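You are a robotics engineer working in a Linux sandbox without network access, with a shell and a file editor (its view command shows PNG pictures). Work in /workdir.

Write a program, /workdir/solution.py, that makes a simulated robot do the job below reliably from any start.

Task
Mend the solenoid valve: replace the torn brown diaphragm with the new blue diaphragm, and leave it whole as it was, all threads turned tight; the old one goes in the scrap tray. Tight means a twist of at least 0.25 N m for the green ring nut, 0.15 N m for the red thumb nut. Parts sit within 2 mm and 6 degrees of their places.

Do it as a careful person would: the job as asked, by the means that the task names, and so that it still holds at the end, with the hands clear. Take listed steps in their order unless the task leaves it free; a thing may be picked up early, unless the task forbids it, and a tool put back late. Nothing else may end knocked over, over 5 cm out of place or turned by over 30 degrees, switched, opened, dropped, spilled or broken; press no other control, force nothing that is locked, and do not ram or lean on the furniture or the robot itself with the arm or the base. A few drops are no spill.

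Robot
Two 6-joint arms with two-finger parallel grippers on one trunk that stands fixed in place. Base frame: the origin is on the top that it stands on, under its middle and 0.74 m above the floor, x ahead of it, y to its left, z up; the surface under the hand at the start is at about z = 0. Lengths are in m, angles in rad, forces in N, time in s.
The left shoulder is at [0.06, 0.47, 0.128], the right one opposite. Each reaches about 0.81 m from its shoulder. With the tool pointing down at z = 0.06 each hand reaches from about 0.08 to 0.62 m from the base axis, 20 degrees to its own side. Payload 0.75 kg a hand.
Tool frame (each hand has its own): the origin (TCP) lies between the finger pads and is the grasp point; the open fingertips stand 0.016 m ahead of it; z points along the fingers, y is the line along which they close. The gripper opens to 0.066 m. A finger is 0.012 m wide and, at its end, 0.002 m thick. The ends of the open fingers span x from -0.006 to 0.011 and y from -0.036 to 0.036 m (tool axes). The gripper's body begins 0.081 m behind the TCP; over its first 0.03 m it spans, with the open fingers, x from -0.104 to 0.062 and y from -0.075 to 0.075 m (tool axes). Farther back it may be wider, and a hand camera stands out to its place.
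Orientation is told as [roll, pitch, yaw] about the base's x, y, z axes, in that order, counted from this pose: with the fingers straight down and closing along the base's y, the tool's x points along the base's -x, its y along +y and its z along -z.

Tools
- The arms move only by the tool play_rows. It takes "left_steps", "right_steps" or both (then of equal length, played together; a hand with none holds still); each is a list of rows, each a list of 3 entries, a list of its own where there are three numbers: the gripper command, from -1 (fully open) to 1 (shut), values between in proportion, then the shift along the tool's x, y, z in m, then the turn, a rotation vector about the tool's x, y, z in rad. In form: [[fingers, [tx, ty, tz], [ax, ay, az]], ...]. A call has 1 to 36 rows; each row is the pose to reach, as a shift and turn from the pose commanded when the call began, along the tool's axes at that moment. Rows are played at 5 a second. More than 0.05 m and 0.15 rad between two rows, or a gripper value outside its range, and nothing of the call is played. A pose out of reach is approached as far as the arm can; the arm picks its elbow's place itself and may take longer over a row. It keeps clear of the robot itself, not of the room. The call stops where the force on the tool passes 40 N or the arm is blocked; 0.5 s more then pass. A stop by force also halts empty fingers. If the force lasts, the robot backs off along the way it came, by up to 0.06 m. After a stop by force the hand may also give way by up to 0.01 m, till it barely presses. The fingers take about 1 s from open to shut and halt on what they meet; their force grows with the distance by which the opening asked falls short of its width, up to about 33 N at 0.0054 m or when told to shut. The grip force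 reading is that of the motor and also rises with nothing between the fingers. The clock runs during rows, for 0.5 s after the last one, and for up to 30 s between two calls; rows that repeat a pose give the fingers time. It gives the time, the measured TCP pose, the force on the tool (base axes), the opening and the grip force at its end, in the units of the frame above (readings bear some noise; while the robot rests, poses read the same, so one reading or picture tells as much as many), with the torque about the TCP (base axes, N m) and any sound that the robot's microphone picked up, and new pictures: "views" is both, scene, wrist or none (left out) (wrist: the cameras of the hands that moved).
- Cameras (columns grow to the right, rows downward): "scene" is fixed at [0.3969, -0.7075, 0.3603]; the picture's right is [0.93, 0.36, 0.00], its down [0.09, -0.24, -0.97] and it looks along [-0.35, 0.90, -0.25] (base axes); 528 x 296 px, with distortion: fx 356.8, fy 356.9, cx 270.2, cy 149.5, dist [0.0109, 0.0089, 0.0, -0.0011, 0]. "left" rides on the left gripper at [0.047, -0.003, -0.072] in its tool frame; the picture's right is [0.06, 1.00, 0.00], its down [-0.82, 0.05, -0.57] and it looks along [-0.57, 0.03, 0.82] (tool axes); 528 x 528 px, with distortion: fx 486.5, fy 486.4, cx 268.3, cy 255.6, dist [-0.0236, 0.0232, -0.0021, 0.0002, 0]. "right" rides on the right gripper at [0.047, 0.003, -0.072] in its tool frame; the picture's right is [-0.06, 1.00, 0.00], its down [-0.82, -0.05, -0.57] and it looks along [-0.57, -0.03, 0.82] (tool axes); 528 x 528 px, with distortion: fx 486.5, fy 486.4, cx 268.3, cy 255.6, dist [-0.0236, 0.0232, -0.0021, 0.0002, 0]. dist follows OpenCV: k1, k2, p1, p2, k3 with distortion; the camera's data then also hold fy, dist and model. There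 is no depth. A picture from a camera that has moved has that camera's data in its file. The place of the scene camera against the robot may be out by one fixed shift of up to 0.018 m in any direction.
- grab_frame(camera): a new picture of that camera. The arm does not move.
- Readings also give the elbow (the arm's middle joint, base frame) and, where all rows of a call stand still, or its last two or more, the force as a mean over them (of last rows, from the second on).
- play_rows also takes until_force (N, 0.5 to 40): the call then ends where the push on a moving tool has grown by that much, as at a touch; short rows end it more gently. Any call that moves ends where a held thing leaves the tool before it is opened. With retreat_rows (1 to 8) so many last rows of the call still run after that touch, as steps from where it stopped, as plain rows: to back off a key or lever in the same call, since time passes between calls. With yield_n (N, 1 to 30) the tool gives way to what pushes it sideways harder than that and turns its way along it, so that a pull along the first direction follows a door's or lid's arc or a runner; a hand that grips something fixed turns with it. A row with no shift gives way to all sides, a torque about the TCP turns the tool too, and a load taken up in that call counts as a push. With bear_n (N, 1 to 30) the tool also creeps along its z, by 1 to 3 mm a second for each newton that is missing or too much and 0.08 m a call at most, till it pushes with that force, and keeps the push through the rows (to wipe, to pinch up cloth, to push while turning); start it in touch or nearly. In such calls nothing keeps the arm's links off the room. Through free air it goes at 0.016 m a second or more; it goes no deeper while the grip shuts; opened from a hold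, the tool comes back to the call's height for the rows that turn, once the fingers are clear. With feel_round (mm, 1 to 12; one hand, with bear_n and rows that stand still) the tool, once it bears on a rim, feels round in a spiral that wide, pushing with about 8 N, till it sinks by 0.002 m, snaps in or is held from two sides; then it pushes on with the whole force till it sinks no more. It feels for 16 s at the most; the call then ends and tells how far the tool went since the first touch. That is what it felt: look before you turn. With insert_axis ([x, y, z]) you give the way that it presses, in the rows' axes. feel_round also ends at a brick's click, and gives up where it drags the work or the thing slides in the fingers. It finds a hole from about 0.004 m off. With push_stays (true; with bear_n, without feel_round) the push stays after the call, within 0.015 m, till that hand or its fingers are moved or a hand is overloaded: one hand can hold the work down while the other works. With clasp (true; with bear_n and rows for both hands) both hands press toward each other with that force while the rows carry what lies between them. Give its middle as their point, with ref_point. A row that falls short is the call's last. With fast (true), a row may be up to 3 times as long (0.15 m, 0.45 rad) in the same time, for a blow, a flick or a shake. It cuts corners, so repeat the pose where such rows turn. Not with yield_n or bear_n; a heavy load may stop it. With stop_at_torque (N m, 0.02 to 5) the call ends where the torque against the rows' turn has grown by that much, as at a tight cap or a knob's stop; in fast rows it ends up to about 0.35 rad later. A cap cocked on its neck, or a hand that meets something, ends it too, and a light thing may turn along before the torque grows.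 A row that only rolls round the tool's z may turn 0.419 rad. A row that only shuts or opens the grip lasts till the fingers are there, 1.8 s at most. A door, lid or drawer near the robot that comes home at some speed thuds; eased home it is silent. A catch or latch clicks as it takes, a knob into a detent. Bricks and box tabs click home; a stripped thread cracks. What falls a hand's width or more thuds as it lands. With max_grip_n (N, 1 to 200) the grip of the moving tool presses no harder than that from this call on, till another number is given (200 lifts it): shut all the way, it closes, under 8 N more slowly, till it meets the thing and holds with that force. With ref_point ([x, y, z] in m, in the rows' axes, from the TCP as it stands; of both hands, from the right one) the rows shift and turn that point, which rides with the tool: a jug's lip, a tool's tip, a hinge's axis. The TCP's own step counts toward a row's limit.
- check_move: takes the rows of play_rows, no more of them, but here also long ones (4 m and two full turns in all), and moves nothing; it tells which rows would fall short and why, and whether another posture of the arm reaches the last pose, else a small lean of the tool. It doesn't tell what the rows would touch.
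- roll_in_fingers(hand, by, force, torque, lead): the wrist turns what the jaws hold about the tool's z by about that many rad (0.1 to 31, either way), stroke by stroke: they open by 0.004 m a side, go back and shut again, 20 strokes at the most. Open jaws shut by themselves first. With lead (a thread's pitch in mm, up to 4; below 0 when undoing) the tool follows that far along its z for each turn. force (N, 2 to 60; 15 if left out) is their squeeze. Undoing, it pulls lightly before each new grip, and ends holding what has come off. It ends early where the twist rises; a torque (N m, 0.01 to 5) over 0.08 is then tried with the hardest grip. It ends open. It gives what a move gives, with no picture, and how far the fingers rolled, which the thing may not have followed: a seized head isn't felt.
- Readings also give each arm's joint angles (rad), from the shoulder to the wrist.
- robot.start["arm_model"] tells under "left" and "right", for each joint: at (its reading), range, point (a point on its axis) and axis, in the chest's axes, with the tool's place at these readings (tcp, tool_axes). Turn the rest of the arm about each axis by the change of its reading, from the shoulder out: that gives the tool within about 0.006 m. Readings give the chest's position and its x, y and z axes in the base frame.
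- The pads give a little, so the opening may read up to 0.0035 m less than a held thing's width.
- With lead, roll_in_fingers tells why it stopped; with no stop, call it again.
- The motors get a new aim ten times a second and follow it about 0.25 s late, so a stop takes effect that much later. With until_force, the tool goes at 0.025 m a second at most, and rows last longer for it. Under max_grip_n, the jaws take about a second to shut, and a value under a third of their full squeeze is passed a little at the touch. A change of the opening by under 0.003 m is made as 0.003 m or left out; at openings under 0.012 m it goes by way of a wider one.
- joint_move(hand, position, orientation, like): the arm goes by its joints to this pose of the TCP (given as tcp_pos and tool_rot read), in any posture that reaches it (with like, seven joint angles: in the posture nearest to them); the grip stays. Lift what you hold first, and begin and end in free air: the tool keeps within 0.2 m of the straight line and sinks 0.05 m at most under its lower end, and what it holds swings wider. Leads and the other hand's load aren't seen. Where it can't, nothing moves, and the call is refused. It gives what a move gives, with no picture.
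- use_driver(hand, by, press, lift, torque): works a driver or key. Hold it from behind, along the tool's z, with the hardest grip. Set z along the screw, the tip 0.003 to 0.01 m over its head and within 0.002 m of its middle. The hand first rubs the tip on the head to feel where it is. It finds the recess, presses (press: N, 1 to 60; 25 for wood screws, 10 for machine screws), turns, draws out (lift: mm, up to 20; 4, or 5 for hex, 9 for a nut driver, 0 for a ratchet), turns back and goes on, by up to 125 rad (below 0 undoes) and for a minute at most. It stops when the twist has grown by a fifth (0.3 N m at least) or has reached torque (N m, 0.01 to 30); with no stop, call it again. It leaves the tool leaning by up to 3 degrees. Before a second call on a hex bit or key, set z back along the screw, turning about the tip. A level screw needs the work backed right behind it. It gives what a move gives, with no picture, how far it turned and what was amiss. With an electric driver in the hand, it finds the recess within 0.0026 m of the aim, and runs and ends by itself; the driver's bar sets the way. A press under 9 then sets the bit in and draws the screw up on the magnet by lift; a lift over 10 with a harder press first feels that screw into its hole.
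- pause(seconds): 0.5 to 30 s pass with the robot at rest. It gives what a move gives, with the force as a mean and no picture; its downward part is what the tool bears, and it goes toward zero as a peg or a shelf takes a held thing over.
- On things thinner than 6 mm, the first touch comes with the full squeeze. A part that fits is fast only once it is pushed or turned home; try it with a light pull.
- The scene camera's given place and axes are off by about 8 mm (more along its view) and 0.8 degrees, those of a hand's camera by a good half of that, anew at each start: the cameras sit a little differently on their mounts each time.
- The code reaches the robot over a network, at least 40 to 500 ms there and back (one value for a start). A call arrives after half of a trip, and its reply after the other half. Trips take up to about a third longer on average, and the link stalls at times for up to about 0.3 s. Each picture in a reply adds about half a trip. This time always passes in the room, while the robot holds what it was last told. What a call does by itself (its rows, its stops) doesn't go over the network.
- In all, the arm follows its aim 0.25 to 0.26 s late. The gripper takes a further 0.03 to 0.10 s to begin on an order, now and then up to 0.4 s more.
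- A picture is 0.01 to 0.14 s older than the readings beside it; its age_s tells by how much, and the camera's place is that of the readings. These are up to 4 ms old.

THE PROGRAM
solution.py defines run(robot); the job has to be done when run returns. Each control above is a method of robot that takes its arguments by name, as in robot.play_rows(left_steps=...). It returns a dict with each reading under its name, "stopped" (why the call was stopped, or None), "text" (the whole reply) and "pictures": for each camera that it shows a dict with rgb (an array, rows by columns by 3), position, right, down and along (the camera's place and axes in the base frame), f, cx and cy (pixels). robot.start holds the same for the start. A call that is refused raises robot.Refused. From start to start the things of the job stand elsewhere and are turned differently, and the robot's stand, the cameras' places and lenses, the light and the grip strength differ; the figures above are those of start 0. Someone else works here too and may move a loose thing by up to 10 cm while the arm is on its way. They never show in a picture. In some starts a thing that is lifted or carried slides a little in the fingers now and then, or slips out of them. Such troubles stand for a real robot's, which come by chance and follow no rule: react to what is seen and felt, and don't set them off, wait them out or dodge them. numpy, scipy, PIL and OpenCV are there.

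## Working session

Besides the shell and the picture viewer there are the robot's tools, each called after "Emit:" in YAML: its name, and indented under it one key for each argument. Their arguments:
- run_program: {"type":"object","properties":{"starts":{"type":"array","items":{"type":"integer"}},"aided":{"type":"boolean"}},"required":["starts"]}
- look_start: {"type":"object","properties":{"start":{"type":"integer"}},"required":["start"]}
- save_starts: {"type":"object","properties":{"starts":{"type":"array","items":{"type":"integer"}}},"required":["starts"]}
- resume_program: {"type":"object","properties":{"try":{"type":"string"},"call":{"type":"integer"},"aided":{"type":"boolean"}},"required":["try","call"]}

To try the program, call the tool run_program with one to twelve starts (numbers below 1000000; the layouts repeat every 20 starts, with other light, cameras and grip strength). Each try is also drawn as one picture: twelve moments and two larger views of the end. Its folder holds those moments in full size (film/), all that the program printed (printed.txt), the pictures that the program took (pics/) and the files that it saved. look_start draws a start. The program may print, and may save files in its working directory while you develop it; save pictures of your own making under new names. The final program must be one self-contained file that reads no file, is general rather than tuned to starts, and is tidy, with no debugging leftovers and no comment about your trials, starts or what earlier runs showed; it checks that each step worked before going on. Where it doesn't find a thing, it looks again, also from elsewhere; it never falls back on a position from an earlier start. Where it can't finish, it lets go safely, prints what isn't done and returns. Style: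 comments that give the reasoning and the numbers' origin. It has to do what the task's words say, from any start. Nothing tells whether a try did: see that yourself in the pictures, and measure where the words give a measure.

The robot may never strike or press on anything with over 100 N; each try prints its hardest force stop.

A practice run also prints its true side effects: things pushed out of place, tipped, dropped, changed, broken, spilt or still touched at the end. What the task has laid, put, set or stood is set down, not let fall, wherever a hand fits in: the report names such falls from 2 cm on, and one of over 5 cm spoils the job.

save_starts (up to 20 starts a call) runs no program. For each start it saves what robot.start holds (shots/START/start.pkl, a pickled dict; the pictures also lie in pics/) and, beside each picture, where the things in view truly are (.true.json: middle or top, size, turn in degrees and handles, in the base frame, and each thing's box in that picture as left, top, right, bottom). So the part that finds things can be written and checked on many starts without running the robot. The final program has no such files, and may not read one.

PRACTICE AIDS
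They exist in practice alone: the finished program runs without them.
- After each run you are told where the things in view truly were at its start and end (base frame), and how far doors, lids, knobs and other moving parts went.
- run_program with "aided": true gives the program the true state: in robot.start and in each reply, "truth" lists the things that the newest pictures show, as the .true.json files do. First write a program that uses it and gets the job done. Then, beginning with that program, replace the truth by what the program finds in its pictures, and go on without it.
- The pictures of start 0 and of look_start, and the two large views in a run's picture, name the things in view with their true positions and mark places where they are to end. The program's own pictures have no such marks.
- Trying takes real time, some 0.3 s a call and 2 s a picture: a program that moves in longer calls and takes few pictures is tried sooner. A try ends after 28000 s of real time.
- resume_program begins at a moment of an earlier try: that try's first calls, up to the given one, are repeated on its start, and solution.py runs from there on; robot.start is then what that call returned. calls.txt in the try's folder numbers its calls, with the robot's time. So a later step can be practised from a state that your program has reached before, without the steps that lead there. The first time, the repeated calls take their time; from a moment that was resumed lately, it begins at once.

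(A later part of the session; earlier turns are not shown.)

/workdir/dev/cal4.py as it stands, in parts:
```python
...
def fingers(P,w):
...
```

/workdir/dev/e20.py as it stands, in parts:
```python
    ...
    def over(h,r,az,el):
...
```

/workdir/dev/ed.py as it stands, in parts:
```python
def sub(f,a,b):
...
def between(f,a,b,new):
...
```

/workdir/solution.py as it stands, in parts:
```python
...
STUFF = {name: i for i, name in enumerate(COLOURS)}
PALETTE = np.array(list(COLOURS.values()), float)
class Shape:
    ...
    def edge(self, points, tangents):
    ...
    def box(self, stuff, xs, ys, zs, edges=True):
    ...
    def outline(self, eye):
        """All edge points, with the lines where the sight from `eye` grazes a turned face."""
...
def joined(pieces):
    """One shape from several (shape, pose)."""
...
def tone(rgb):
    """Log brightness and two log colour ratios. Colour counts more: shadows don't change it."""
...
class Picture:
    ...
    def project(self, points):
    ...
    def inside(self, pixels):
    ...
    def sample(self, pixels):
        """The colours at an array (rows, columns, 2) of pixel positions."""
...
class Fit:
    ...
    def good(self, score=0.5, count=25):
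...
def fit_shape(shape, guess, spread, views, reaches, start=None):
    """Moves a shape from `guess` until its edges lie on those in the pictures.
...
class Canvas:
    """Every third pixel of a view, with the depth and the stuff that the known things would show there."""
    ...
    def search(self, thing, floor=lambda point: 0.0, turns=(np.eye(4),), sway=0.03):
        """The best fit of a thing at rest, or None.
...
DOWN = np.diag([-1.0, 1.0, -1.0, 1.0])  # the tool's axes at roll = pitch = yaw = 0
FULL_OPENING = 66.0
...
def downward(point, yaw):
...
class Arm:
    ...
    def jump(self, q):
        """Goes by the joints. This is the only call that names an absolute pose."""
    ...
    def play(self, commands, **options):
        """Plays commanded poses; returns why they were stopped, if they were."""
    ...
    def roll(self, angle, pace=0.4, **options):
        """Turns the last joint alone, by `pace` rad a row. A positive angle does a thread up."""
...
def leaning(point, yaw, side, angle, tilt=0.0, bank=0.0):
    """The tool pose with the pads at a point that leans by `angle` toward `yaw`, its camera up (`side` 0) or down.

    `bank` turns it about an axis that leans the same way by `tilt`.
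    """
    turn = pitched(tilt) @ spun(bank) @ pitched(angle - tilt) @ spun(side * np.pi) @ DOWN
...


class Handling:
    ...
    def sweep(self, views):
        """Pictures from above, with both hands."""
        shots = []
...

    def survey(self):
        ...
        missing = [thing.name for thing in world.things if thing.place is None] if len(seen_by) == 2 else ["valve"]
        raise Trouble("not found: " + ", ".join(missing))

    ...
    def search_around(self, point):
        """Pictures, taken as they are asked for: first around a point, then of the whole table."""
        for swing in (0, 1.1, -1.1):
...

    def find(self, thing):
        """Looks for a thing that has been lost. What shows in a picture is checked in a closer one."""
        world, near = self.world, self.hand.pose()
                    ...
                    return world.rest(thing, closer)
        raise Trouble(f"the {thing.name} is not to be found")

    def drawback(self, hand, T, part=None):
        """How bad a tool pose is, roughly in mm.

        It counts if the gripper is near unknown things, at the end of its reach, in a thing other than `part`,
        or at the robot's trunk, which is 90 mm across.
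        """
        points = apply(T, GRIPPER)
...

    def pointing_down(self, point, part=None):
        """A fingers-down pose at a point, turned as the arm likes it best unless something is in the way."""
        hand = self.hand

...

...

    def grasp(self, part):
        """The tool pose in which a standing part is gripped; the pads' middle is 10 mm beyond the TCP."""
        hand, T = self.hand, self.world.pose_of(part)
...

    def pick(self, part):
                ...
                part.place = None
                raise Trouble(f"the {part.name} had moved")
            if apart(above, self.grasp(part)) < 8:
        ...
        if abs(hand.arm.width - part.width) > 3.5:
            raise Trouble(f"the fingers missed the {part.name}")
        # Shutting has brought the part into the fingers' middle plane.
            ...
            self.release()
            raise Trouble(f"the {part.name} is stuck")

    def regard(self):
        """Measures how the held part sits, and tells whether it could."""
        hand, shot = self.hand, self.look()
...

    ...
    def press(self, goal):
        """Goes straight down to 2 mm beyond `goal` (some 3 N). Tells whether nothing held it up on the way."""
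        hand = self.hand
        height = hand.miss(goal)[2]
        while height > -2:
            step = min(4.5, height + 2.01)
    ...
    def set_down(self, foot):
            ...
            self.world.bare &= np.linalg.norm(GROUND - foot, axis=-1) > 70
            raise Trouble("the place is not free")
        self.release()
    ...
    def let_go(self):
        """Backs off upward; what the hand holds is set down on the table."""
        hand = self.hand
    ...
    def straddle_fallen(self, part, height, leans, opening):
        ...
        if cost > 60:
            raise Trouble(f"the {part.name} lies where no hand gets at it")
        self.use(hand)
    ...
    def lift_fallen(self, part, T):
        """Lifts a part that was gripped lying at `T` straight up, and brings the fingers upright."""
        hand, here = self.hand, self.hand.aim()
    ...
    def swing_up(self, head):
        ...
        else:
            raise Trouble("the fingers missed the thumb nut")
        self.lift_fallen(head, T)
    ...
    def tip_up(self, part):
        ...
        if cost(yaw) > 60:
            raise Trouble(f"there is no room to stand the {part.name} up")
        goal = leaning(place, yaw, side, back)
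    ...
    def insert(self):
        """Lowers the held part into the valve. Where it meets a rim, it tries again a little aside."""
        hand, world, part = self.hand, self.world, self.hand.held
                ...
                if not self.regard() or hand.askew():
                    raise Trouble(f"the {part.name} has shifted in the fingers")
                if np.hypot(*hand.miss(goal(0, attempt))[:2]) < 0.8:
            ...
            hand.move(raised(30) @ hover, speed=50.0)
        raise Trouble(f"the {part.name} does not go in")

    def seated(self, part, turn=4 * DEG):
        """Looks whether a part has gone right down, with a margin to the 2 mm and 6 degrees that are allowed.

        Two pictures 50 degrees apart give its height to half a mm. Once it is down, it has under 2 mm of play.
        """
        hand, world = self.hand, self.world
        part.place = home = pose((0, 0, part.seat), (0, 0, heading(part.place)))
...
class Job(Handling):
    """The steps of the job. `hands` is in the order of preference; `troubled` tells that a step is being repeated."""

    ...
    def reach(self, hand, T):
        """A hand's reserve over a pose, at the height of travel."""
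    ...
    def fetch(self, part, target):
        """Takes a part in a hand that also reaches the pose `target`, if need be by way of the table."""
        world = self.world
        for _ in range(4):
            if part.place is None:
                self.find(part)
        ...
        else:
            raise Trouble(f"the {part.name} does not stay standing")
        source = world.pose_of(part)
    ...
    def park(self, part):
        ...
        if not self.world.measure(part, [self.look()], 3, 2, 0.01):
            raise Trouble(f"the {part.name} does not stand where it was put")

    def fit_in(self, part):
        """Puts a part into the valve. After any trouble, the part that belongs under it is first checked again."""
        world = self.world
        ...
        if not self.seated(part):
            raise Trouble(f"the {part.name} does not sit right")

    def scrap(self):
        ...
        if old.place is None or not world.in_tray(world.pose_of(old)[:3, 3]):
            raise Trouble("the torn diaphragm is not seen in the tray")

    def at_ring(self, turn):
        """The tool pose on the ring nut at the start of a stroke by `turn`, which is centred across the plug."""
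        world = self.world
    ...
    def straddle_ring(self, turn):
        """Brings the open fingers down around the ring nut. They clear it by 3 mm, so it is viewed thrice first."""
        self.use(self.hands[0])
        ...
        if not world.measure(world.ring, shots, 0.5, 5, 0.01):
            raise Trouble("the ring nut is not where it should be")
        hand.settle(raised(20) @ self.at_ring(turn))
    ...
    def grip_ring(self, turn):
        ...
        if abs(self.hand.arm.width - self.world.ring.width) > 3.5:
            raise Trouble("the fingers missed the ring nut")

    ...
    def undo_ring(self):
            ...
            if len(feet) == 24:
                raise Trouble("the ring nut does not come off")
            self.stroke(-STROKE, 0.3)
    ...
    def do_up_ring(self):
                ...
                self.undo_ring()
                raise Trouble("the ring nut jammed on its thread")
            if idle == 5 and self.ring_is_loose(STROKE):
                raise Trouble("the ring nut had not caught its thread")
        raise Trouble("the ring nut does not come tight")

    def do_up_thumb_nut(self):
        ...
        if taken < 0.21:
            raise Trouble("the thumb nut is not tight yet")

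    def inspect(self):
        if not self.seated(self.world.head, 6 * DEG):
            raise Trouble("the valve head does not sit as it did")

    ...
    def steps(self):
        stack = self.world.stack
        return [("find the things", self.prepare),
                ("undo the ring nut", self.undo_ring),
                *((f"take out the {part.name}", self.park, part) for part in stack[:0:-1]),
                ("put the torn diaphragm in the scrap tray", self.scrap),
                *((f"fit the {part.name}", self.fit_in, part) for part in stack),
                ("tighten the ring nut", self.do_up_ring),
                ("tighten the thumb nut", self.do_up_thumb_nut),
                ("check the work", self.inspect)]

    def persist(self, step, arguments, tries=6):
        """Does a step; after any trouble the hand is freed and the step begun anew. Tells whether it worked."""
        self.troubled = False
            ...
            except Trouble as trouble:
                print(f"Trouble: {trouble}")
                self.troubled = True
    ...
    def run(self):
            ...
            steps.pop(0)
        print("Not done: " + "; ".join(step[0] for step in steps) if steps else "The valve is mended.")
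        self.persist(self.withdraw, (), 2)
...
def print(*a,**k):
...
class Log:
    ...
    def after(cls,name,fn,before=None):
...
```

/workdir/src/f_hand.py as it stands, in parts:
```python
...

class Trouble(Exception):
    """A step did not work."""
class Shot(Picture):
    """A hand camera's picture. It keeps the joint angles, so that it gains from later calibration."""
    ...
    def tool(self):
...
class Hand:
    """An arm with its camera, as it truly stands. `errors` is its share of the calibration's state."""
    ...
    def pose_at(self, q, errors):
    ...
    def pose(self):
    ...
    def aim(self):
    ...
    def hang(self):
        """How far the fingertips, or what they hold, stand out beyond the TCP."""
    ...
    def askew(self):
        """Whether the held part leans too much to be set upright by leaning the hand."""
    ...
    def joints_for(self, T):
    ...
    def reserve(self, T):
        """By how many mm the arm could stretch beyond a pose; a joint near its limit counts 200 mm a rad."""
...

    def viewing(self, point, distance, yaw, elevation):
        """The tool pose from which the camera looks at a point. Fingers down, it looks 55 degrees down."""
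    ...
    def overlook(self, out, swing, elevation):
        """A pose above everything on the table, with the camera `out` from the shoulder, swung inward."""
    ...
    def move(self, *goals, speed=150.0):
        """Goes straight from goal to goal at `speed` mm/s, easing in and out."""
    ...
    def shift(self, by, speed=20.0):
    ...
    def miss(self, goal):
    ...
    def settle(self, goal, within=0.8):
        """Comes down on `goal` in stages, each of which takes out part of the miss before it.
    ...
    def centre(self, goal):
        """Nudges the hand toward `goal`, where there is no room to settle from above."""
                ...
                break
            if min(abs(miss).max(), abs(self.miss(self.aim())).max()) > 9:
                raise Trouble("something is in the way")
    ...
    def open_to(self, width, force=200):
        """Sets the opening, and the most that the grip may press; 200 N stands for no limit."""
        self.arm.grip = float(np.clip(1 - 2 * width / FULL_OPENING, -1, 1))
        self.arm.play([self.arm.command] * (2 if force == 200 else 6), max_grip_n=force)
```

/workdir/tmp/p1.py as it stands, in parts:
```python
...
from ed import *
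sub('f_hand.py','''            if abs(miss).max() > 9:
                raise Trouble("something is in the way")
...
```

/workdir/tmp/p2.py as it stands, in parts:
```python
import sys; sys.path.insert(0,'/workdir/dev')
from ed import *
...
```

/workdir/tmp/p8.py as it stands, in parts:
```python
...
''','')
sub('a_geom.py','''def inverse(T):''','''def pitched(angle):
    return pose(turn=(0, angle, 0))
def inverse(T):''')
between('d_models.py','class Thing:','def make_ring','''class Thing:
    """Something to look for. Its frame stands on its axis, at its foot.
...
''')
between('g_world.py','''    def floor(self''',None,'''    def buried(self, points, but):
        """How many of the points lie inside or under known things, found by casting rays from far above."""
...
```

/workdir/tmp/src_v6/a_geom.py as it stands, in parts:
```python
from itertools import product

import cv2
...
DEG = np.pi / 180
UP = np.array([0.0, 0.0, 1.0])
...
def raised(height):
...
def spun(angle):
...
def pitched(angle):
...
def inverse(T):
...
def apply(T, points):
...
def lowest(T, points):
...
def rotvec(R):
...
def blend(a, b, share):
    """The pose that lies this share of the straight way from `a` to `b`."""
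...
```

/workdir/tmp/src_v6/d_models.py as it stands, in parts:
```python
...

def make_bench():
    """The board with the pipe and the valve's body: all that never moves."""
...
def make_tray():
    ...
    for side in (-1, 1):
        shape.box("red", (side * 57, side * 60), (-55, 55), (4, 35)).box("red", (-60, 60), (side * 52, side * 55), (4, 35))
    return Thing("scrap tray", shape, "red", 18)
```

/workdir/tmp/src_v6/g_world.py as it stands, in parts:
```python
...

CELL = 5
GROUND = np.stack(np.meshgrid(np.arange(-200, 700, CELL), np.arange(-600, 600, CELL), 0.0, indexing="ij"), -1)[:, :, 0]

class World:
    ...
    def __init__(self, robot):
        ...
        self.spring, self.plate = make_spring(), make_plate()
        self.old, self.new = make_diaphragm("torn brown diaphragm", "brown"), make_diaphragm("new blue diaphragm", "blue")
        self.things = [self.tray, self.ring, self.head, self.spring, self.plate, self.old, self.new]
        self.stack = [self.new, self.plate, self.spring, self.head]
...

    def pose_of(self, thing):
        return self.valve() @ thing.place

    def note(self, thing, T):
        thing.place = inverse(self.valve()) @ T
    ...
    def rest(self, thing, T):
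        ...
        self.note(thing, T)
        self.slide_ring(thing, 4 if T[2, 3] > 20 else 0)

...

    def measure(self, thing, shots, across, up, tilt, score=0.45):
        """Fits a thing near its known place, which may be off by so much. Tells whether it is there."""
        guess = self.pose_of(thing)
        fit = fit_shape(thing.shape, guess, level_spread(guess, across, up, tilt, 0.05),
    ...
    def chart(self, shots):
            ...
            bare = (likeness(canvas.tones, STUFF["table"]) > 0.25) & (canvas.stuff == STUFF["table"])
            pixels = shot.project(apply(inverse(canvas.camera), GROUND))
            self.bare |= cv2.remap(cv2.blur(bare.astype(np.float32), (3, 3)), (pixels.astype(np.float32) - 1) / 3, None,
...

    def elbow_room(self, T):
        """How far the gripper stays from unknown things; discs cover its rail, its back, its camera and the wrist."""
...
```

```bash
cd /workdir && cp src/h_job.py tmp/h_job_before_tidy.py && cat > src/h_job.py <<'E'
# ----------------------------------------------------------------------------
# Travelling and looking
# ----------------------------------------------------------------------------

# Arguments of Hand.overlook: where an idle hand waits, five views that cover its side of the table,
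# and five in between for a second look.
REST = (160, 20, 65)
FIRST_VIEWS = ((160, 30, 70), (170, 80, 70), (350, 82, 65), (350, 58, 65), (350, 34, 65))
MORE_VIEWS = ((130, 55, 78), (150, 100, 75), (290, 95, 60), (270, 68, 55), (270, 45, 60))

TALLEST = 280  # the TCP's height for passing over unknown things; the leaflet is 266 mm tall
RESERVE = 20  # the reach that an arm keeps in hand, to cover its 3 degrees of joint error

# Points on the open fingers, around the gripper's body (its given size, with 5 mm to spare) and on the wrist.
GRIPPER = np.vstack([make_fingers(FULL_OPENING).points[::8], make_fingers(40).points[::8],
                     np.mgrid[-109:67:10j, -80:80:9j, -126:-76:3j].reshape(3, -1).T,
                     np.mgrid[-45:45:2j, -40:40:5j, -240:-140:6j].reshape(3, -1).T])


class Looking:
    """Gets the hands and their cameras about. Only one hand is out at a time, so the arms cannot meet."""

    def __init__(self, robot):
        self.world = World(robot)
        self.hand = self.world.hands[0]

    def withdraw(self):
        self.travel(self.hand.overlook(*REST))

    def use(self, hand):
        if hand is not self.hand:
            self.withdraw()
        self.hand = hand

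    def level(self):
        """The TCP's height for passing 18 mm over everything known; the valve's bare body is 64 mm tall."""
        top = max(64, *(apply(thing.place, thing.shape.points)[:, 2].max() for thing in self.world.placed()))
        return top + self.hand.hang() + 18

    def drawback(self, hand, T, part=None):
        """How bad a tool pose is, roughly in mm.

        It counts if the gripper is near unknown things, at the end of its reach, in a thing other than `part`,
        or at the robot's trunk, which is 90 mm across.
        """
        points = apply(T, GRIPPER)
        return (max(-self.world.elbow_room(T), 0) + 10 * max(RESERVE - hand.reserve(T), 0)
                + 3 * self.world.buried(points, [part]) + 2 * max(50 - np.hypot(*points.T[:2]).min(), 0))

    def travel(self, goal):
        """Goes up, across and down. The way across bends aside to stay 15 mm clear of unknown things."""
        hand, here = self.hand, self.hand.aim()
        near = apart(here, goal) < 20 and np.linalg.norm(rotvec(inverse(here) @ goal)) < 0.2
        level = max(here[2, 3], goal[2, 3]) if near else self.level()
        first, last = (raised(max(level - T[2, 3], 0)) @ T for T in (here, goal))
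        # Halfway the wrist is as its joints would be, so that it turns the right way round.
        halfway = hand.pose_at((hand.joints_for(first) + hand.joints_for(last)) / 2, hand.errors)

        def via(bend):
            return pose((first + last)[:3, 3] / 2 + bend * np.cross(UP, (last - first)[:3, 3]), halfway[:3, :3])

        def cost(bend):
            way = [blend(end, via(bend), share) for end in (first, last) for share in (0.3, 0.6, 0.9)]
            return (sum(max(15 - self.world.elbow_room(T), 0) for T in way if T[2, 3] < TALLEST)
                    + 60 * abs(bend) + 10 * max(RESERVE - hand.reserve(via(bend)), 0))

        hand.move(first, via(min((0, -0.15, 0.15, -0.3, 0.3), key=cost)), last, goal)

    def look(self, goal=None):
        """Takes a picture from `goal`, or from here. Whatever it shows of the bench goes into the calibration."""
        if goal is not None:
            self.travel(goal)
        shot = Shot(self.hand)
        self.world.calibrate(shot)
        return shot

    def sweep(self, views):
        """Pictures from above, with both hands."""
        # Most of the ground between the arms is bare table, which gives each camera's white balance.
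        ground = GROUND[(abs(GROUND[..., 0] - 180) < 120) & (abs(GROUND[..., 1]) < 400)][None]
        shots = []
        for hand in self.world.hands:
            self.use(hand)
            own = []
            for view in views:
                hand.move(hand.overlook(*view), speed=250.0)
                own.append(Shot(hand))
            pixels = [shot.project(apply(inverse(shot.view()[1]), ground)) for shot in own]
            colours = np.vstack([shot.sample(at)[shot.inside(at)] for shot, at in zip(own, pixels)])
            odd = np.linalg.norm(tone(colours) - np.median(tone(colours), 0), axis=1)
            gains = PALETTE[STUFF["table"]] / colours[odd <= np.quantile(odd, 0.33)].mean(0)
            hand.gains = hand.gains * gains
            for shot in own:
                shot.rgb *= gains
            shots += own
        return shots

    def survey(self):
        """Finds the valve (with each hand, to calibrate both), the tray, the new diaphragm and the bare table."""
        world = self.world
        for hand in world.hands:
            hand.arm.jump(hand.arm.joints)
            hand.move(raised(max(TALLEST + 40 - hand.aim()[2, 3], 0)) @ hand.aim(), hand.overlook(*REST))
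        whole = Thing("valve", joined([(world.bench, np.eye(4)), (world.ring.shape, world.ring.place),
                                       (world.head.shape, world.head.place)]), "green", 68)
        shots, seen_by = [], set()
        for views in (FIRST_VIEWS, MORE_VIEWS):
            for shot in self.sweep(views):
                shots.append(shot)
                fit = Canvas(shot.view()).search(whole)
                if fit and fit.good(0.7, 150):
                    if not seen_by:
                        world.state[:3] = *fit.pose[:2, 3], heading(fit.pose)
                    if world.calibrate(shot, whole.shape, fit.pose):
                        seen_by.add(shot.hand)
            canvases = [Canvas(shot.view(world.scene(shot, [world.tray, world.new]))) for shot in shots if seen_by]
            for thing in (world.tray, world.new):
                fits = [fit for fit in (canvas.search(thing) for canvas in canvases) if fit]
                if fits:
                    world.note(thing, max(fits, key=lambda fit: fit.score ** 3 * fit.count).pose)
            if len(seen_by) == 2 and len(world.placed()) == len(world.things):
                world.chart(shots)
                return
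        missing = [thing.name for thing in world.things if thing.place is None] if len(seen_by) == 2 else ["valve"]
        raise Trouble("not found: " + ", ".join(missing))

    def view_from_above(self, point, distance, swing=0.0, elevation=65 * DEG):
        """A picture of a point from the side `swing`, by the hand that is out unless only the other gets there."""
        views = [(hand, hand.viewing(point, distance, hand.facing + swing + turn, elevation),
                  20 * abs(turn) + 60 * (hand is not self.hand))
                 for hand in ([self.hand] if self.hand.held else self.world.hands) for turn in (0, 0.5, -0.5, 1, -1)]
        hand, T, _ = min(views, key=lambda view: self.drawback(*view[:2]) + view[2])
        self.use(hand)
        return self.look(raised(max(self.level() - T[2, 3], 0)) @ T)

    def search_around(self, point):
        """Pictures, taken as they are asked for: first around a point, then of the whole table."""
        # From 320 mm a picture spans 350 mm, which takes in a thing that has been moved by 100 mm.
        for swing in (0, 1.1, -1.1):
            yield self.view_from_above(np.r_[point[:2], 0], 320, swing)
        for hand in [self.hand] if self.hand.held else self.world.hands:
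            for view in FIRST_VIEWS + MORE_VIEWS:
                self.use(hand)
                yield self.look(hand.overlook(*view))

    def find(self, thing):
        """Looks for a thing that has been lost. What shows in a picture is checked in a closer one."""
        world, near = self.world, self.hand.pose()
        world.slide_ring(thing, RING_ON_THREAD)
        # What was lost over the valve may have dropped into it.
        if thing is not world.tray and apart(near, world.valve()) < 60:
            thing.place = raised((thing.seat + thing.entry) / 2)
            shots = [self.view_from_above(world.pose_of(thing)[:3, 3], 230, swing) for swing in (0.7, -0.7)]
            if world.measure(thing, shots, 3, 8, 0.15, score=0.65):
                return
            thing.place = None
        # Only from nearly straight above do the spring's stripes tell whether it stands.
        elevation = (78 if thing is world.spring else 65) * DEG
        distance = 160 + max(2 * thing.radius, 1.6 * thing.height)
        for shot in self.search_around(near[:3, 3]):
            T = world.spot(thing, shot)
            for swing in (0, 1.1, -1.1) if T is not None else ():
                middle = apply(T, (0, 0, thing.height / 2))
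                closer = world.spot(thing, self.view_from_above(middle, distance, swing, elevation))
                if closer is not None and apart(closer, T) < 25:
                    world.rest(thing, closer)
                    return
        raise Trouble(f"the {thing.name} is not to be found")


# ----------------------------------------------------------------------------
# Taking parts, setting them down and putting them in
# ----------------------------------------------------------------------------

def leaning(point, yaw, side, angle, tilt=0.0, bank=0.0):
    """The tool pose with the pads at a point that leans by `angle` toward `yaw`, its camera up (`side` 0) or down.

    `bank` turns it about an axis that leans the same way by `tilt`.
    """
    turn = pitched(tilt) @ spun(bank) @ pitched(angle - tilt) @ spun(side * np.pi) @ DOWN
    return pose(point, (0, 0, yaw)) @ turn @ pose((-2, 0, -6))


class Handling(Looking):
    """The moves that the steps of the job are made of."""

    def pointing_down(self, point, part=None):
        """A fingers-down pose at a point, turned as the arm likes it best unless something is in the way."""
        hand = self.hand

        def cost(yaw):
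            return (8 * abs(wrap(yaw - 0.75 * hand.facing)) + abs(wrap(yaw - heading(hand.aim() @ DOWN)))
                    + self.drawback(hand, downward(point, yaw), part))

        # Looking along the pipe, the camera would see white and grey parts against white and grey.
        yaws = heading(self.world.valve()) + np.array([45, 68, 90, 112, 135, -45, -68, -90, -112, -135]) * DEG
        return downward(point, min(yaws, key=cost))

    def grasp(self, part):
        """The tool pose in which a standing part is gripped; the pads' middle is 10 mm beyond the TCP."""
        hand, T = self.hand, self.world.pose_of(part)
        point = apply(T, (0, 0, part.hold - 10)) + 10 * UP
        if part is not self.world.head:
            return self.pointing_down(point, part)
        # The coil is gripped across its plug, the way round that suits this hand at the valve,
        # and a little off that where the wrist would be at its stop.
        yaw = heading(T) + np.pi * (np.cos(heading(self.world.valve()) - hand.facing) < 0)
        return max((downward(point, yaw + off) for off in (0, 0.4, -0.4)), key=lambda T: hand.reserve(T) > RESERVE)

    def pick(self, part):
        """Looks at a standing part from just above, as it may have been moved, then grips and lifts it."""
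        hand, world = self.hand, self.world
        hand.open_to(FULL_OPENING)
        on_valve = world.on_valve(part)
        for _ in range(3):
            above = raised(45) @ self.grasp(part)
            if not world.measure(part, [self.look(above)], *((1, 1, 0.01) if on_valve else (5, 2.5, 0.01))):
                part.place = None
                raise Trouble(f"the {part.name} had moved")
            if apart(above, self.grasp(part)) < 8:
                break
        hand.open_to(part.width + 26)
        hand.settle(self.grasp(part))
        if not hand.shut_on(part):
            part.place = part.place if on_valve else None
            raise Trouble(f"the fingers missed the {part.name}")
        # Shutting has brought the part into the fingers' middle plane.
        hand.held, hand.in_hand = part, inverse(hand.pose()) @ world.pose_of(part)
        hand.in_hand[1, 3] = 0
        part.place = None
        world.slide_ring(part, RING_HANGING)
        # The lift is slow as far as the diaphragm's stem guides the part. If it sticks, the soft arm lags behind.
        hand.shift((0, 0, 22 if on_valve else 12), 25.0)
        if hand.miss(hand.aim())[2] < -BLOCKED:
            hand.shift((0, 0, -22))
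            self.release()
            raise Trouble(f"the {part.name} is stuck")

    def regard(self):
        """Measures how the held part sits, and tells whether it could."""
        hand, shot = self.hand, self.look()
        square = pose((0, 0, 12)) @ DOWN
        # Gripped rubber is squashed as a whole like its 12 mm stem, by up to 15 %; the pads give 1.4 mm.
        squash = np.clip((hand.arm.width + 1.4) / 12, 0.85, 1)
        shape = joined([(hand.held.shape, np.diag([1, squash, 1, 1]) @ inverse(square) @ hand.in_hand)])
        views = [shot.view(self.world.scene(shot, [hand.held]))]
        # Between flat pads it can slide in x and z and swing about y. That is believed only if it fits clearly
        # better, most of all with the spring, whose many turns offer edges to any pose.
        fit = fit_shape(shape, shot.tool() @ square, [0.7, 0.2, 1, 0.005, 0.006, 0.03], views, (12, 4))
        slid = fit_shape(shape, shot.tool() @ square, [2, 0.2, 3, 0.005, 0.06, 0.03], views, (40, 12, 4))
        if slid.good(max(fit.score + (0.2 if hand.held is self.world.spring else 0.05), 0.6)):
            fit = slid
        if fit.good():
            hand.in_hand = inverse(shot.tool()) @ fit.pose @ inverse(square) @ hand.in_hand
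        return fit.good()

    def holding_at(self, foot):
        """The tool pose in which the held part stands upright with its foot at a point; the head as on the valve."""
        hand, world = self.hand, self.world
        if hand.askew():
            return self.pointing_down(foot + hand.hang() * UP)
        if hand.held is world.head:
            return pose(foot, (0, 0, heading(world.valve()))) @ inverse(hand.in_hand)
        yaw = heading(self.pointing_down(foot + 20 * UP)) - heading(inverse(hand.in_hand))
        return pose(foot, (0, 0, yaw)) @ inverse(hand.in_hand)

    def press(self, goal):
        """Goes straight down to 2 mm beyond `goal` (some 3 N). Tells whether nothing held it up on the way.

        The joints' friction hides so light a touch in the force reading, but it shows in the soft arm's lag.
        """
        hand = self.hand
        height = hand.miss(goal)[2]
        while height > -2:
            step = min(4.5, height + 2.01)
            height -= step
            hand.shift((0, 0, -step))
            if hand.miss(goal)[2] > max(height + 3.5, 2.5):
                return False
        return True

    def release(self):
        """Lets the held part go and backs off along the fingers. Of a part held askew, the place stays unknown."""
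        hand = self.hand
        part, hand.held = hand.held, None
        if not hand.askew():
            self.world.rest(part, hand.pose() @ hand.in_hand)
        # With the push still on, the fingertips would drop onto the part's flange and drag it aside.
        hand.arm.play([raised(2.5) @ hand.arm.command])
        hand.open_to(hand.arm.width + 16)
        hand.shift(-45 * hand.aim()[:3, 2], 60.0)
        hand.open_to(FULL_OPENING)

    def set_down(self, foot):
        """Stands the held part on a point. A place where it meets something too early is struck off the map."""
        self.travel(raised(36) @ self.holding_at(foot))
        self.regard()
        self.hand.move(raised(7) @ self.holding_at(foot), speed=50.0)
        self.press(self.holding_at(foot))
        if self.hand.miss(self.holding_at(foot))[2] > 6:
            self.world.bare &= np.linalg.norm(GROUND - foot, axis=-1) > 70
            raise Trouble("the place is not free")
        self.release()

    def free_place(self, hands, space=60):
        """A bare spot near the valve, with `space` for the open fingers around it.

        Unknown things may be tall enough to meet the gripper's body, so they are given 50 mm more, also on the
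        way to the valve. Fingers down, these hands work well from 230 to 490 mm off their shoulders.
        """
        world = self.world
        out = [np.linalg.norm(GROUND[..., :2] - hand.arm.shoulder[:2], axis=-1) for hand in hands]
        room = np.minimum(world.room, world.room_at(0.7 * GROUND + 0.3 * world.valve()[:3, 3]) + space / 6)
        lacks = (space + 50 - room, space - world.gap(GROUND), np.max(out, 0) - 490, 230 - np.min(out, 0))
        cost = np.linalg.norm(GROUND - world.valve()[:3, 3], axis=-1) + 8 * np.maximum(lacks, 0).sum(0)
        return GROUND.reshape(-1, 3)[np.where(world.bare, cost, np.inf).argmin()]

    def let_go(self):
        """Backs off upward; what the hand holds is set down on the table."""
        hand = self.hand
        if not hand.held:
            hand.open_to(max(hand.arm.width + 16, 40))
        hand.shift((0, 0, np.clip(self.level() - hand.aim()[2, 3], 1, 60)), 50.0)
        if hand.held:
            self.set_down(self.free_place([hand]))
        hand.open_to(FULL_OPENING)

    def insert(self):
        """Lowers the held part into the valve. Where it meets a rim, it tries again a little aside."""
        hand, world, part = self.hand, self.world, self.hand.held

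        def goal(foot, attempt):
            # The attempts lie about 1 mm apart on a sunflower spiral.
            return self.holding_at(apply(world.valve() @ spun(2.4 * attempt), (0.55 * np.sqrt(attempt), 0, foot)))

        # What slides down the stem is let go just short of its seat, so that it isn't pressed or dragged.
        depth = np.clip(part.entry - 8, part.seat, part.seat + 3)
        self.travel(goal(part.entry + 34, 0))
        for attempt in range(9):
            self.regard()
            # The closest fit is the plate's on the stem, with 0.65 mm to a side and a chamfer. A picture from
            # just above shows part and valve together, so what is left of the arm's errors drops out.
            for _ in range(3):
                hover = goal(part.entry + 4, attempt)
                hand.settle(hover, 0.6)
                if not self.regard() or hand.askew():
                    raise Trouble(f"the {part.name} has shifted in the fingers")
                if np.hypot(*hand.miss(goal(0, attempt))[:2]) < 0.8:
                    break
            if self.press(goal(depth, attempt)):
                self.release()
                return
            hand.move(raised(30) @ hover, speed=50.0)
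        raise Trouble(f"the {part.name} does not go in")

    def seated(self, part, turn=4 * DEG):
        """Looks whether a part has gone right down, with a margin to the 2 mm and 6 degrees that are allowed.

        Two pictures 50 degrees apart give its height to half a mm; if they say no, a third is taken.
        The head must also be within `turn` of the way it faced.
        """
        hand, world = self.hand, self.world
        part.place = home = pose((0, 0, part.seat), (0, 0, heading(part.place)))
        middle = apply(world.pose_of(part), (0, 0, part.height / 2))
        # From the side one looks through the spring; only from above do its turns close up to an outline.
        first, *others = (raised(45) @ self.grasp(part) @ spun(swing) if part is world.spring else
                          hand.viewing(middle, 170, hand.facing + swing, 35 * DEG)
                          for swing in (0, -50 * DEG, 50 * DEG))
        # The diaphragm's rim lies in the valve's shade, so less of it shows.
        score = 0.3 if part is world.new else 0.4

        def room(T):
            return min(world.elbow_room(T), hand.reserve(T))

        second, third = sorted(others, key=room, reverse=True)
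        shots = [self.look(first)]
        for T in [second, third] if room(third) > 10 else [second]:
            shots.append(self.look(T))
            part.place = home
            if (world.measure(part, shots, 1, 1.5, 0.02, score) and apart(part.place, home) < 2
                    and abs(part.place[2, 3] - part.seat) < 1.7 and lean(part.place) < 4 * DEG
                    and (part is not world.head or abs(heading(part.place)) < turn)):
                return True
        return False

    def straddle_fallen(self, part, height, leans, opening):
        """Brings the open fingers around a fallen part, `height` along its axis, 1.5 mm clear of the floor.

        The hand leans by the first (side, angle) of `leans` that has room, which is returned.
        """
        world, T = self.world, self.world.pose_of(part)
        point, tilt = apply(T, (0, 0, height)), lean(T)
        # Either end of the spring may become its top, and what lies upside down can be tipped any way.
        ways = 2 if part is world.spring else 12 if tilt > 165 * DEG else 1
        yaws = np.arctan2(T[1, 2], T[0, 2]) + np.arange(ways) * 2 * np.pi / ways
        grips = []
        for hand, yaw, (side, angle), bank in product(world.hands, yaws, leans, (0, -25 * DEG, 25 * DEG)):
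            above = leaning(point + 70 * UP, yaw, side, 0, tilt, bank)
            goal = leaning(point, yaw, side, angle, tilt, bank)
            cost = (max(self.drawback(hand, above, part), self.drawback(hand, goal, part)) - 0.01 * hand.reserve(goal)
                    + (hand is not self.hand) + 6 * leans.index((side, angle)) + 10 * abs(bank))
            grips.append((cost, hand, above, goal, side, angle))
        cost, hand, above, goal, side, angle = min(grips, key=lambda grip: grip[0])
        if cost > 60:
            raise Trouble(f"the {part.name} lies where no hand gets at it")
        self.use(hand)
        self.travel(above)
        hand.open_to(opening)
        part.place = None
        too_deep = max(world.floor(point) + 1.5 - lowest(goal, make_fingers(opening).points), 0)
        hand.settle(goal @ raised(too_deep / goal[2, 2]), 1.5)
        return side, angle

    def lift_fallen(self, part, T):
        """Lifts a part that was gripped lying at `T` straight up, and brings the fingers upright."""
        hand, here = self.hand, self.hand.aim()
        hand.held, hand.in_hand = part, inverse(hand.pose()) @ T
        hand.move(raised(30) @ here, downward(here[:3, 3] + 80 * UP, heading(here @ DOWN)), speed=40.0)

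    def swing_up(self, head):
        """Stands the fallen head up: held by its thumb nut with only 3 N, it swings down and hangs upright."""
        # Lying at 112 degrees, the coil overhangs the thumb nut; upright fingers clear it at the nut's very top.
        T, angle = self.world.pose_of(head), max(lean(head.place) - 112 * DEG, 0)
        self.straddle_fallen(head, head.height, [(0, angle), (1, angle + 10 * DEG)], 42)
        hand = self.hand
        # Too wide a grip is on the coil, too narrow a one on the nut's edge.
        for _ in range(4):
            hand.open_to(0, 10)
            excess = hand.arm.width - THUMB_NUT_WIDTH
            if abs(excess) < 1.5:
                break
            hand.open_to(42)
            hand.shift(2.5 * np.sign(excess) * unit(T[:3, 2] * [1, 1, 0]))
        else:
            raise Trouble("the fingers missed the thumb nut")
        self.lift_fallen(head, T)
        hand.in_hand = raised(head.heart + 6) @ DOWN
        self.world.slide_ring(head, RING_HANGING)
        goal = self.pointing_down(self.free_place([hand]) + (head.heart + 6) * UP)
        self.travel(raised(14) @ goal)
        hand.open_to(0, 3)
        # It is lowered until it bears, so that it doesn't drop even if it has not swung down.
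        self.press(raised(-55) @ goal)
        self.release()

    def tip_up(self, part):
        """Stands a light fallen part up: it is gripped with the hand leaning one way, and set down leaning the other.

        The gripper's body clears the table at 38 degrees to its back, and at 48 to the camera's side; it then
        stands out by 115 mm. Where there is no room to lean, the part is only moved, to lie where there is.
        """
        T, turn = self.world.pose_of(part), max(lean(part.place) - part.rights, 0)
        leans = [(0, min(38 * DEG, turn)), (1, min(48 * DEG, turn)), (0, 0), (1, 0)]
        side, angle = self.straddle_fallen(part, part.heart, leans, 2 * part.radius + 20)
        hand, back = self.hand, angle - turn if angle else 0
        hand.open_to(0)
        self.lift_fallen(part, T)
        place = self.free_place([hand], 115) + part.heart * UP

        def cost(yaw):
            T = leaning(place, yaw, side, back or 38 * DEG)
            return self.drawback(hand, T) + self.drawback(hand, leaning(place, yaw, side, 0)) - 0.01 * hand.reserve(T)

        yaw = min(np.arange(0, 360, 20) * DEG, key=cost)
        if cost(yaw) > 60:
            raise Trouble(f"there is no room to stand the {part.name} up")
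        goal = leaning(place, yaw, side, back)
        place -= min(lowest(goal @ hand.in_hand, part.shape.points), lowest(goal, GRIPPER)) * UP
        self.travel(leaning(place + 50 * UP, yaw, side, 0))
        hand.settle(leaning(place, yaw, side, back), 1.5)
        self.release()
        hand.move(leaning(place + 80 * UP, yaw, side, 0))


# ----------------------------------------------------------------------------
# The job
# ----------------------------------------------------------------------------

STROKE = 1.8  # rad; any longer and the fingers would meet the pins of the coil's plug
LEAD = 3.0 / (2 * np.pi)  # the ring nut rises 3 mm a turn, so its 9 mm of thread take 11 strokes
RING_TIGHT, THUMB_NUT_TIGHT = 0.25, 0.15  # N m, as the task asks


class Job(Handling):
    """The steps of the job. `hands` is in the order of preference; `troubled` tells that a step is being repeated."""

    def __init__(self, robot):
        super().__init__(robot)
        self.hands, self.troubled = self.world.hands, False

    def prepare(self):
        """Finds the things and ranks the hands: the first is the better at the valve, else at the new diaphragm."""
        world = self.world
        self.survey()
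        self.hands = sorted(world.hands, key=lambda hand: -min(hand.reach(world.valve()), 50)
                            - 0.01 * hand.reach(world.pose_of(world.new)))

    def fetch(self, part, target):
        """Takes a part in a hand that also reaches the pose `target`, if need be by way of the table.

        A part that is lost is first looked for, and one that has fallen is stood up.
        """
        world = self.world
        for _ in range(4):
            if part.place is None:
                self.find(part)
            if lean(part.place) < 15 * DEG:
                break
            (self.swing_up if part is world.head else self.tip_up)(part)
            part.place = None
        else:
            raise Trouble(f"the {part.name} does not stay standing")
        source = world.pose_of(part)
        able = [hand for hand in self.hands if min(hand.reach(source), hand.reach(target)) > RESERVE]
        if not able:
            self.use(max(self.hands, key=lambda hand: hand.reach(source)))
            self.pick(part)
            self.set_down(self.free_place(self.hands))
        self.use(able[0] if able else max(self.hands, key=lambda hand: hand.reach(target)))
        self.pick(part)

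    def park(self, part):
        """Takes a part out of the valve and stands it on the table."""
        self.fetch(part, self.world.valve())
        self.set_down(self.free_place([self.hand]))
        if not self.world.measure(part, [self.look()], 3, 2, 0.01):
            raise Trouble(f"the {part.name} does not stand where it was put")

    def fit_in(self, part):
        """Puts a part into the valve. After any trouble, the part that belongs under it is first checked again."""
        world = self.world
        if self.troubled and part is not world.new:
            if part.place is None:
                self.find(part)
            if world.on_valve(part):
                self.park(part)
            below = world.stack[world.stack.index(part) - 1]
            if not (world.on_valve(below) and self.seated(below)):
                self.fit_in(below)
        self.fetch(part, world.valve())
        self.insert()
        if not self.seated(part):
            raise Trouble(f"the {part.name} does not sit right")

    def scrap(self):
        """Stands the torn diaphragm in the tray. The tray may have been moved, so it is looked at before and after."""
        world, tray, old = self.world, self.world.tray, self.world.old

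        def at(thing):
            return world.pose_of(thing)[:3, 3]

        for thing in (tray, old):
            if thing.place is None:
                self.find(thing)
        if not world.in_tray(at(old)):
            self.fetch(old, world.pose_of(tray))
            if not world.measure(tray, [self.look(raised(150) @ self.holding_at(at(tray)))], 6, 2, 0.01):
                tray.place = None
                self.find(tray)
            self.set_down(np.r_[at(tray)[:2], world.floor(at(tray))])
        shot = self.view_from_above(at(tray), 250)
        for thing in (tray, old):
            if not world.measure(thing, [shot], 5, 2, 0.01):
                thing.place = None
        if old.place is None or not world.in_tray(at(old)):
            raise Trouble("the torn diaphragm is not seen in the tray")

    def at_ring(self, turn):
        """The tool pose on the ring nut at the start of a stroke by `turn`, which is centred across the plug."""
        world = self.world
        yaw = self.hand.facing + wrap(2 * (heading(world.pose_of(world.head)) - self.hand.facing)) / 2
        return downward((*world.valve()[:2, 3], world.ring.place[2, 3] + world.ring.hold), yaw + turn / 2)

    def straddle_ring(self, turn):
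        """Brings the open fingers down around the ring nut. They clear it by 3 mm, so it is viewed thrice first."""
        self.use(self.hands[0])
        hand, world = self.hand, self.world
        hand.open_to(FULL_OPENING)
        shots = [self.look(raised(height) @ self.at_ring(way))
                 for height, way in ((100, -turn), (100, turn), (52, turn))]
        if not world.measure(world.ring, shots, 0.5, 5, 0.01):
            raise Trouble("the ring nut is not where it should be")
        hand.settle(raised(20) @ self.at_ring(turn))
        hand.shift((0, 0, -20))

    def grip_ring(self, turn):
        self.hand.centre(self.at_ring(turn))
        if not self.hand.shut_on(self.world.ring):
            raise Trouble("the fingers missed the ring nut")

    def stroke(self, turn, pace, **options):
        """Turns the ring nut; returns why that was stopped, if it was. Doing it up, the hand leads it downward."""
        self.grip_ring(turn)
        if turn > 0:
            self.hand.shift((0, 0, -LEAD * turn))
        return self.hand.arm.roll(turn, pace, **options)

    def back_stroke(self, turn):
        """Opens, turns back for the next stroke and looks how high the ring nut's foot now is."""
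        hand, world = self.hand, self.world
        hand.open_to(FULL_OPENING)
        hand.arm.roll(wrap(heading(hand.aim()) - heading(self.at_ring(turn))))
        shot = self.look()
        world.ring.place = raised(world.ring.place[2, 3] - LEAD * turn)
        # From so close the ring nut's ribs stand out from its smooth model, so fewer edges match.
        world.measure(world.ring, [shot], 0.4, 1.5, 0.005, score=0.33)
        world.measure(world.head, [shot], 0.3, 0.3, 0.003)
        return world.ring.place[2, 3]

    def ring_is_loose(self, turn):
        """Tries the ring nut with a pull. If it follows, it is off its thread, and is set on the thread's start."""
        hand, ring = self.hand, self.world.ring
        self.grip_ring(turn)
        before, depth = hand.pose(), ring.entry - ring.place[2, 3]
        pull = max(depth + 5, BLOCKED + 2)
        hand.shift((0, 0, pull))
        loose = hand.miss(before)[2] > 0.6 * pull
        hand.shift((0, 0, (depth - 1 if loose else 0) - pull), 10.0)
        hand.open_to(FULL_OPENING)
        if loose:
            ring.place = raised(ring.entry)
        return loose

    def undo_ring(self):
        """Turns until three looks in a row, each good to half a mm, show the ring nut at the top of its thread."""
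        ring = self.world.ring
        self.straddle_ring(-STROKE)
        feet = []
        while len(feet) < 3 or np.mean(feet[-3:]) < ring.entry - 0.7 or min(feet[-3:]) < ring.entry - 1:
            if len(feet) == 24:
                raise Trouble("the ring nut does not come off")
            self.stroke(-STROKE, 0.3)
            feet.append(self.back_stroke(-STROKE))
            # On its thread, four strokes would raise it by 3.4 mm.
            if len(feet) > 4 and feet[-1] < feet[-5] + 1.5 and self.ring_is_loose(-STROKE):
                break
        self.hand.shift((0, 0, 80), 80.0)
        ring.place = None
        self.world.slide_ring(self.world.head, RING_ON_THREAD)

    def tighten(self, goal, torque):
        """Grips a nut at `goal` and turns it on in small steps. Tells whether it took clearly more than `torque`.

        The torque reading holds the wrist's friction, so that is first read with open fingers and taken off.
        What is left still scatters by 0.05 N m; hence two readings must agree, and the aim is 75 % over.
        """
        hand = self.hand

        def twist(angle):
            hand.arm.roll(angle)
            return hand.arm.reply[hand.side + "_moment"][2]

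        hand.centre(goal)
        twist(0.02)
        friction = np.mean([twist(0.02) for _ in range(3)])
        hand.open_to(0)
        taken = [0.0]
        while len(taken) <= 30 and min(taken[-2:]) < 1.75 * torque:
            taken.append(twist(0.012) - friction)
        hand.open_to(hand.arm.width + 20)
        return np.minimum(taken[1:], taken[:-1]).max() > 1.4 * torque

    def do_up_ring(self):
        """Runs the ring nut down until it is seen at its seat and the torque rises, and tightens it."""
        world, ring = self.world, self.world.ring
        if ring.place is None:
            world.head.shape, ring.place = make_head().shape, raised(ring.entry)
        self.straddle_ring(STROKE)
        jammed = idle = 0
        for _ in range(20):
            # A stop takes effect 0.25 s late, so these strokes are slow: that is under 0.1 rad.
            stopped = self.stroke(STROKE, 0.06, stop_at_torque=RING_TIGHT)
            down = self.back_stroke(STROKE) < ring.seat + 2
            if stopped and down and self.tighten(self.at_ring(STROKE), RING_TIGHT):
                self.hand.shift((0, 0, 95), 80.0)
                return
            jammed = jammed + 1 if stopped and not down else 0
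            if jammed == 4:
                self.undo_ring()
                raise Trouble("the ring nut jammed on its thread")
            # The last 2 mm of the thread take three strokes at the most.
            idle = idle + 1 if down else 0
            if idle == 5 and self.ring_is_loose(STROKE):
                raise Trouble("the ring nut had not caught its thread")
        raise Trouble("the ring nut does not come tight")

    def do_up_thumb_nut(self):
        """The thumb nut has not been undone, but only a twist shows that it is tight."""
        goal = raised(THUMB_NUT_HOLD - self.world.head.hold) @ self.grasp(self.world.head)
        self.travel(raised(32) @ goal)
        self.hand.open_to(THUMB_NUT_WIDTH + 20)
        self.hand.settle(goal)
        tight = self.tighten(goal, THUMB_NUT_TIGHT)
        self.hand.shift((0, 0, 35), 80.0)
        if not tight:
            raise Trouble("the thumb nut is not tight yet")

    def inspect(self):
        if not self.seated(self.world.head, 6 * DEG):
            raise Trouble("the valve head does not sit as it did")

    def steps(self):
        """Each step is its name, its method and that method's arguments."""
        stack = self.world.stack
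        return [("find the things", self.prepare),
                ("undo the ring nut", self.undo_ring),
                *((f"take out the {part.name}", self.park, part) for part in stack[:0:-1]),
                ("put the torn diaphragm in the scrap tray", self.scrap),
                *((f"fit the {part.name}", self.fit_in, part) for part in stack),
                ("tighten the ring nut", self.do_up_ring),
                ("tighten the thumb nut", self.do_up_thumb_nut),
                ("check the work", self.inspect)]

    def persist(self, step, arguments, tries=6):
        """Does a step; after any trouble the hand is freed and the step begun anew. Tells whether it worked."""
        self.troubled = False
        for tried in range(tries + 1):
            try:
                if self.troubled:
                    self.let_go()
                if tried < tries:
                    step(*arguments)
                    return True
            except Trouble as trouble:
                print(f"Trouble: {trouble}")
                self.troubled = True
        return False

    def run(self):
        steps = self.steps()
        while steps and self.persist(steps[0][1], steps[0][2:]):
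            steps.pop(0)
        print("Not done: " + "; ".join(step[0] for step in steps) if steps else "The valve is mended.")
        self.persist(self.withdraw, (), 2)


def run(robot):
    Job(robot).run()
E
cat > tmp/p3.py <<'E'
import sys; sys.path.insert(0,'/workdir/dev')
from ed import *
sub('a_geom.py','from itertools import product\n','''"""Mends the solenoid valve: the torn diaphragm goes in the scrap tray, and the new one in its place.

The ring nut is undone, and bonnet, coil and thumb nut come off in one piece with it (the "head"). Spring and
backing plate are stood on the table, the diaphragm is changed, all goes back in turn, and both nuts are tightened.

The parts fit to under a mm, while the arms' readings are off by several mm and degrees. So shapes of the things
are fitted to the hand cameras' pictures, and every picture that shows the fixed valve body also calibrates the
arm. Each step checks its result and raises Trouble if it is wrong; it is then begun anew, with a new look.
"""

from itertools import product
''')
sub('d_models.py','''def make_bench():''','''# The thumb nut is gripped with the TCP this high over the head's foot, and the opening then reads this much.
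THUMB_NUT_HOLD, THUMB_NUT_WIDTH = 81.5, 23.4
# The undone ring nut's height over the head's foot: hanging on its flange, or standing on the body's thread.
RING_HANGING, RING_ON_THREAD = -5, 4


def make_bench():''')
sub('d_models.py','''        shape.box("red", (side * 57, side * 60), (-55, 55), (4, 35)).box("red", (-60, 60), (side * 52, side * 55), (4, 35))
''','''        shape.box("red", (side * 57, side * 60), (-55, 55), (4, 35))
        shape.box("red", (-60, 60), (side * 52, side * 55), (4, 35))
''')
sub('f_hand.py','''class Trouble(Exception):''','''BLOCKED = 9  # friction alone leaves a hand up to some 5 mm off its aim; from this far off, something holds it


class Trouble(Exception):''')
sub('f_hand.py','abs(self.miss(self.aim())).max()) > 9:','abs(self.miss(self.aim())).max()) > BLOCKED:')
sub('f_hand.py','''    def viewing(self''','''    def reach(self, T):
        """The reserve over a pose, at the height of the valve's top."""
        return self.reserve(downward((*T[:2, 3], 130), self.facing))

    def viewing(self''')
sub('f_hand.py','''max_grip_n=force)
''','''max_grip_n=force)

    def shut_on(self, part):
        """Shuts the fingers. Tells whether they stop at the part's width, give or take the 3.5 mm of the pads."""
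        self.open_to(0)
        return abs(self.arm.width - part.width) <= 3.5
''')
sub('g_world.py','''    def pose_of(self, thing):
''','''    def pose_of(self, thing):
        if thing.place is None:
            raise Trouble(f"the {thing.name} has to be looked for")
''')
sub('g_world.py','4 if T[2, 3] > 20 else 0','RING_ON_THREAD if T[2, 3] > 20 else 0')
sub('g_world.py','''across, up, tilt, score=0.45):
        """Fits a thing near its known place, which may be off by so much. Tells whether it is there."""
''','''across, up, tilt, score=None):
        """Fits a thing near its known place, which may be off by so much. Tells whether it is there."""
        # A thing that is there scores about 0.8, and one that is not under 0.2; the shiny spring has fainter edges.
        score = score or (0.35 if thing is self.spring else 0.45)
''')
sub('g_world.py','''        self.old, self.new = make_diaphragm("torn brown diaphragm", "brown"), make_diaphragm("new blue diaphragm", "blue")
''','''        self.old = make_diaphragm("torn brown diaphragm", "brown")
        self.new = make_diaphragm("new blue diaphragm", "blue")
''')
between('g_world.py','            pixels = shot.project(apply(inverse(canvas.camera), GROUND))','    def elbow_room','''            cells = (shot.project(apply(inverse(canvas.camera), GROUND)).astype(np.float32) - 1) / 3
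            self.bare |= cv2.remap(cv2.blur(bare.astype(np.float32), (3, 3)), cells, None, cv2.INTER_LINEAR) > 0.8
        # Known things hide some 20 mm of table around them, and specks under 25 mm are noise.
        unknown = (~self.bare & (self.gap(GROUND) > 20)).astype(np.uint8)
        unknown = cv2.morphologyEx(unknown, cv2.MORPH_OPEN, np.ones((5, 5)))
        self.room = CELL * cv2.distanceTransform(1 - unknown, cv2.DIST_L2, 5)

    def room_at(self, points):
        cells = np.rint((points[..., :2] - GROUND[0, 0, :2]) / CELL).astype(int)
        cells = np.clip(cells, 0, np.array(self.room.shape) - 1)
        return self.room[cells[..., 0], cells[..., 1]]

''')
sub('g_world.py','CELL = 5\n','# The map of the table: a grid over all that the arms can reach.\nCELL = 5\n')
E
python3 tmp/p3.py; cat src/*.py > solution.py; awk 'length>120{print FILENAME":"FNR": "length}' solution.py; python3 -m pyflakes solution.py 2>&1 | head; python3 -m pycodestyle --max-line-length=120 solution.py 2>&1 | head -3; python3 -c "import solution"; wc -l solution.py; grep -n "self.reach" solution.py; grep -n "def " src/g_world.py
```

```text
solution.py:465: 121
python3.13: No module named pyflakes
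python3.13: No module named pycodestyle
1811 solution.py
13:    def __init__(self, robot):
29:    def valve(self, state=None):
33:    def pose_of(self, thing):
38:    def note(self, thing, T):
41:    def slide_ring(self, part, height):
46:    def rest(self, thing, T):
51:    def placed(self, but=()):
54:    def scene(self, shot, but=()):
59:    def calibrate(self, shot, shape=None, found_at=None):
74:        def seen(state):
94:    def measure(self, thing, shots, across, up, tilt, score=None):
106:    def off_board(self, points):
110:    def gap(self, points, but=()):
115:    def chart(self, shots):
127:    def room_at(self, points):
132:    def elbow_room(self, T):
137:    def buried(self, points, but):
143:    def on_valve(self, part):
146:    def in_tray(self, point):
149:    def floor(self, point):
153:    def spot(self, thing, shot):
```

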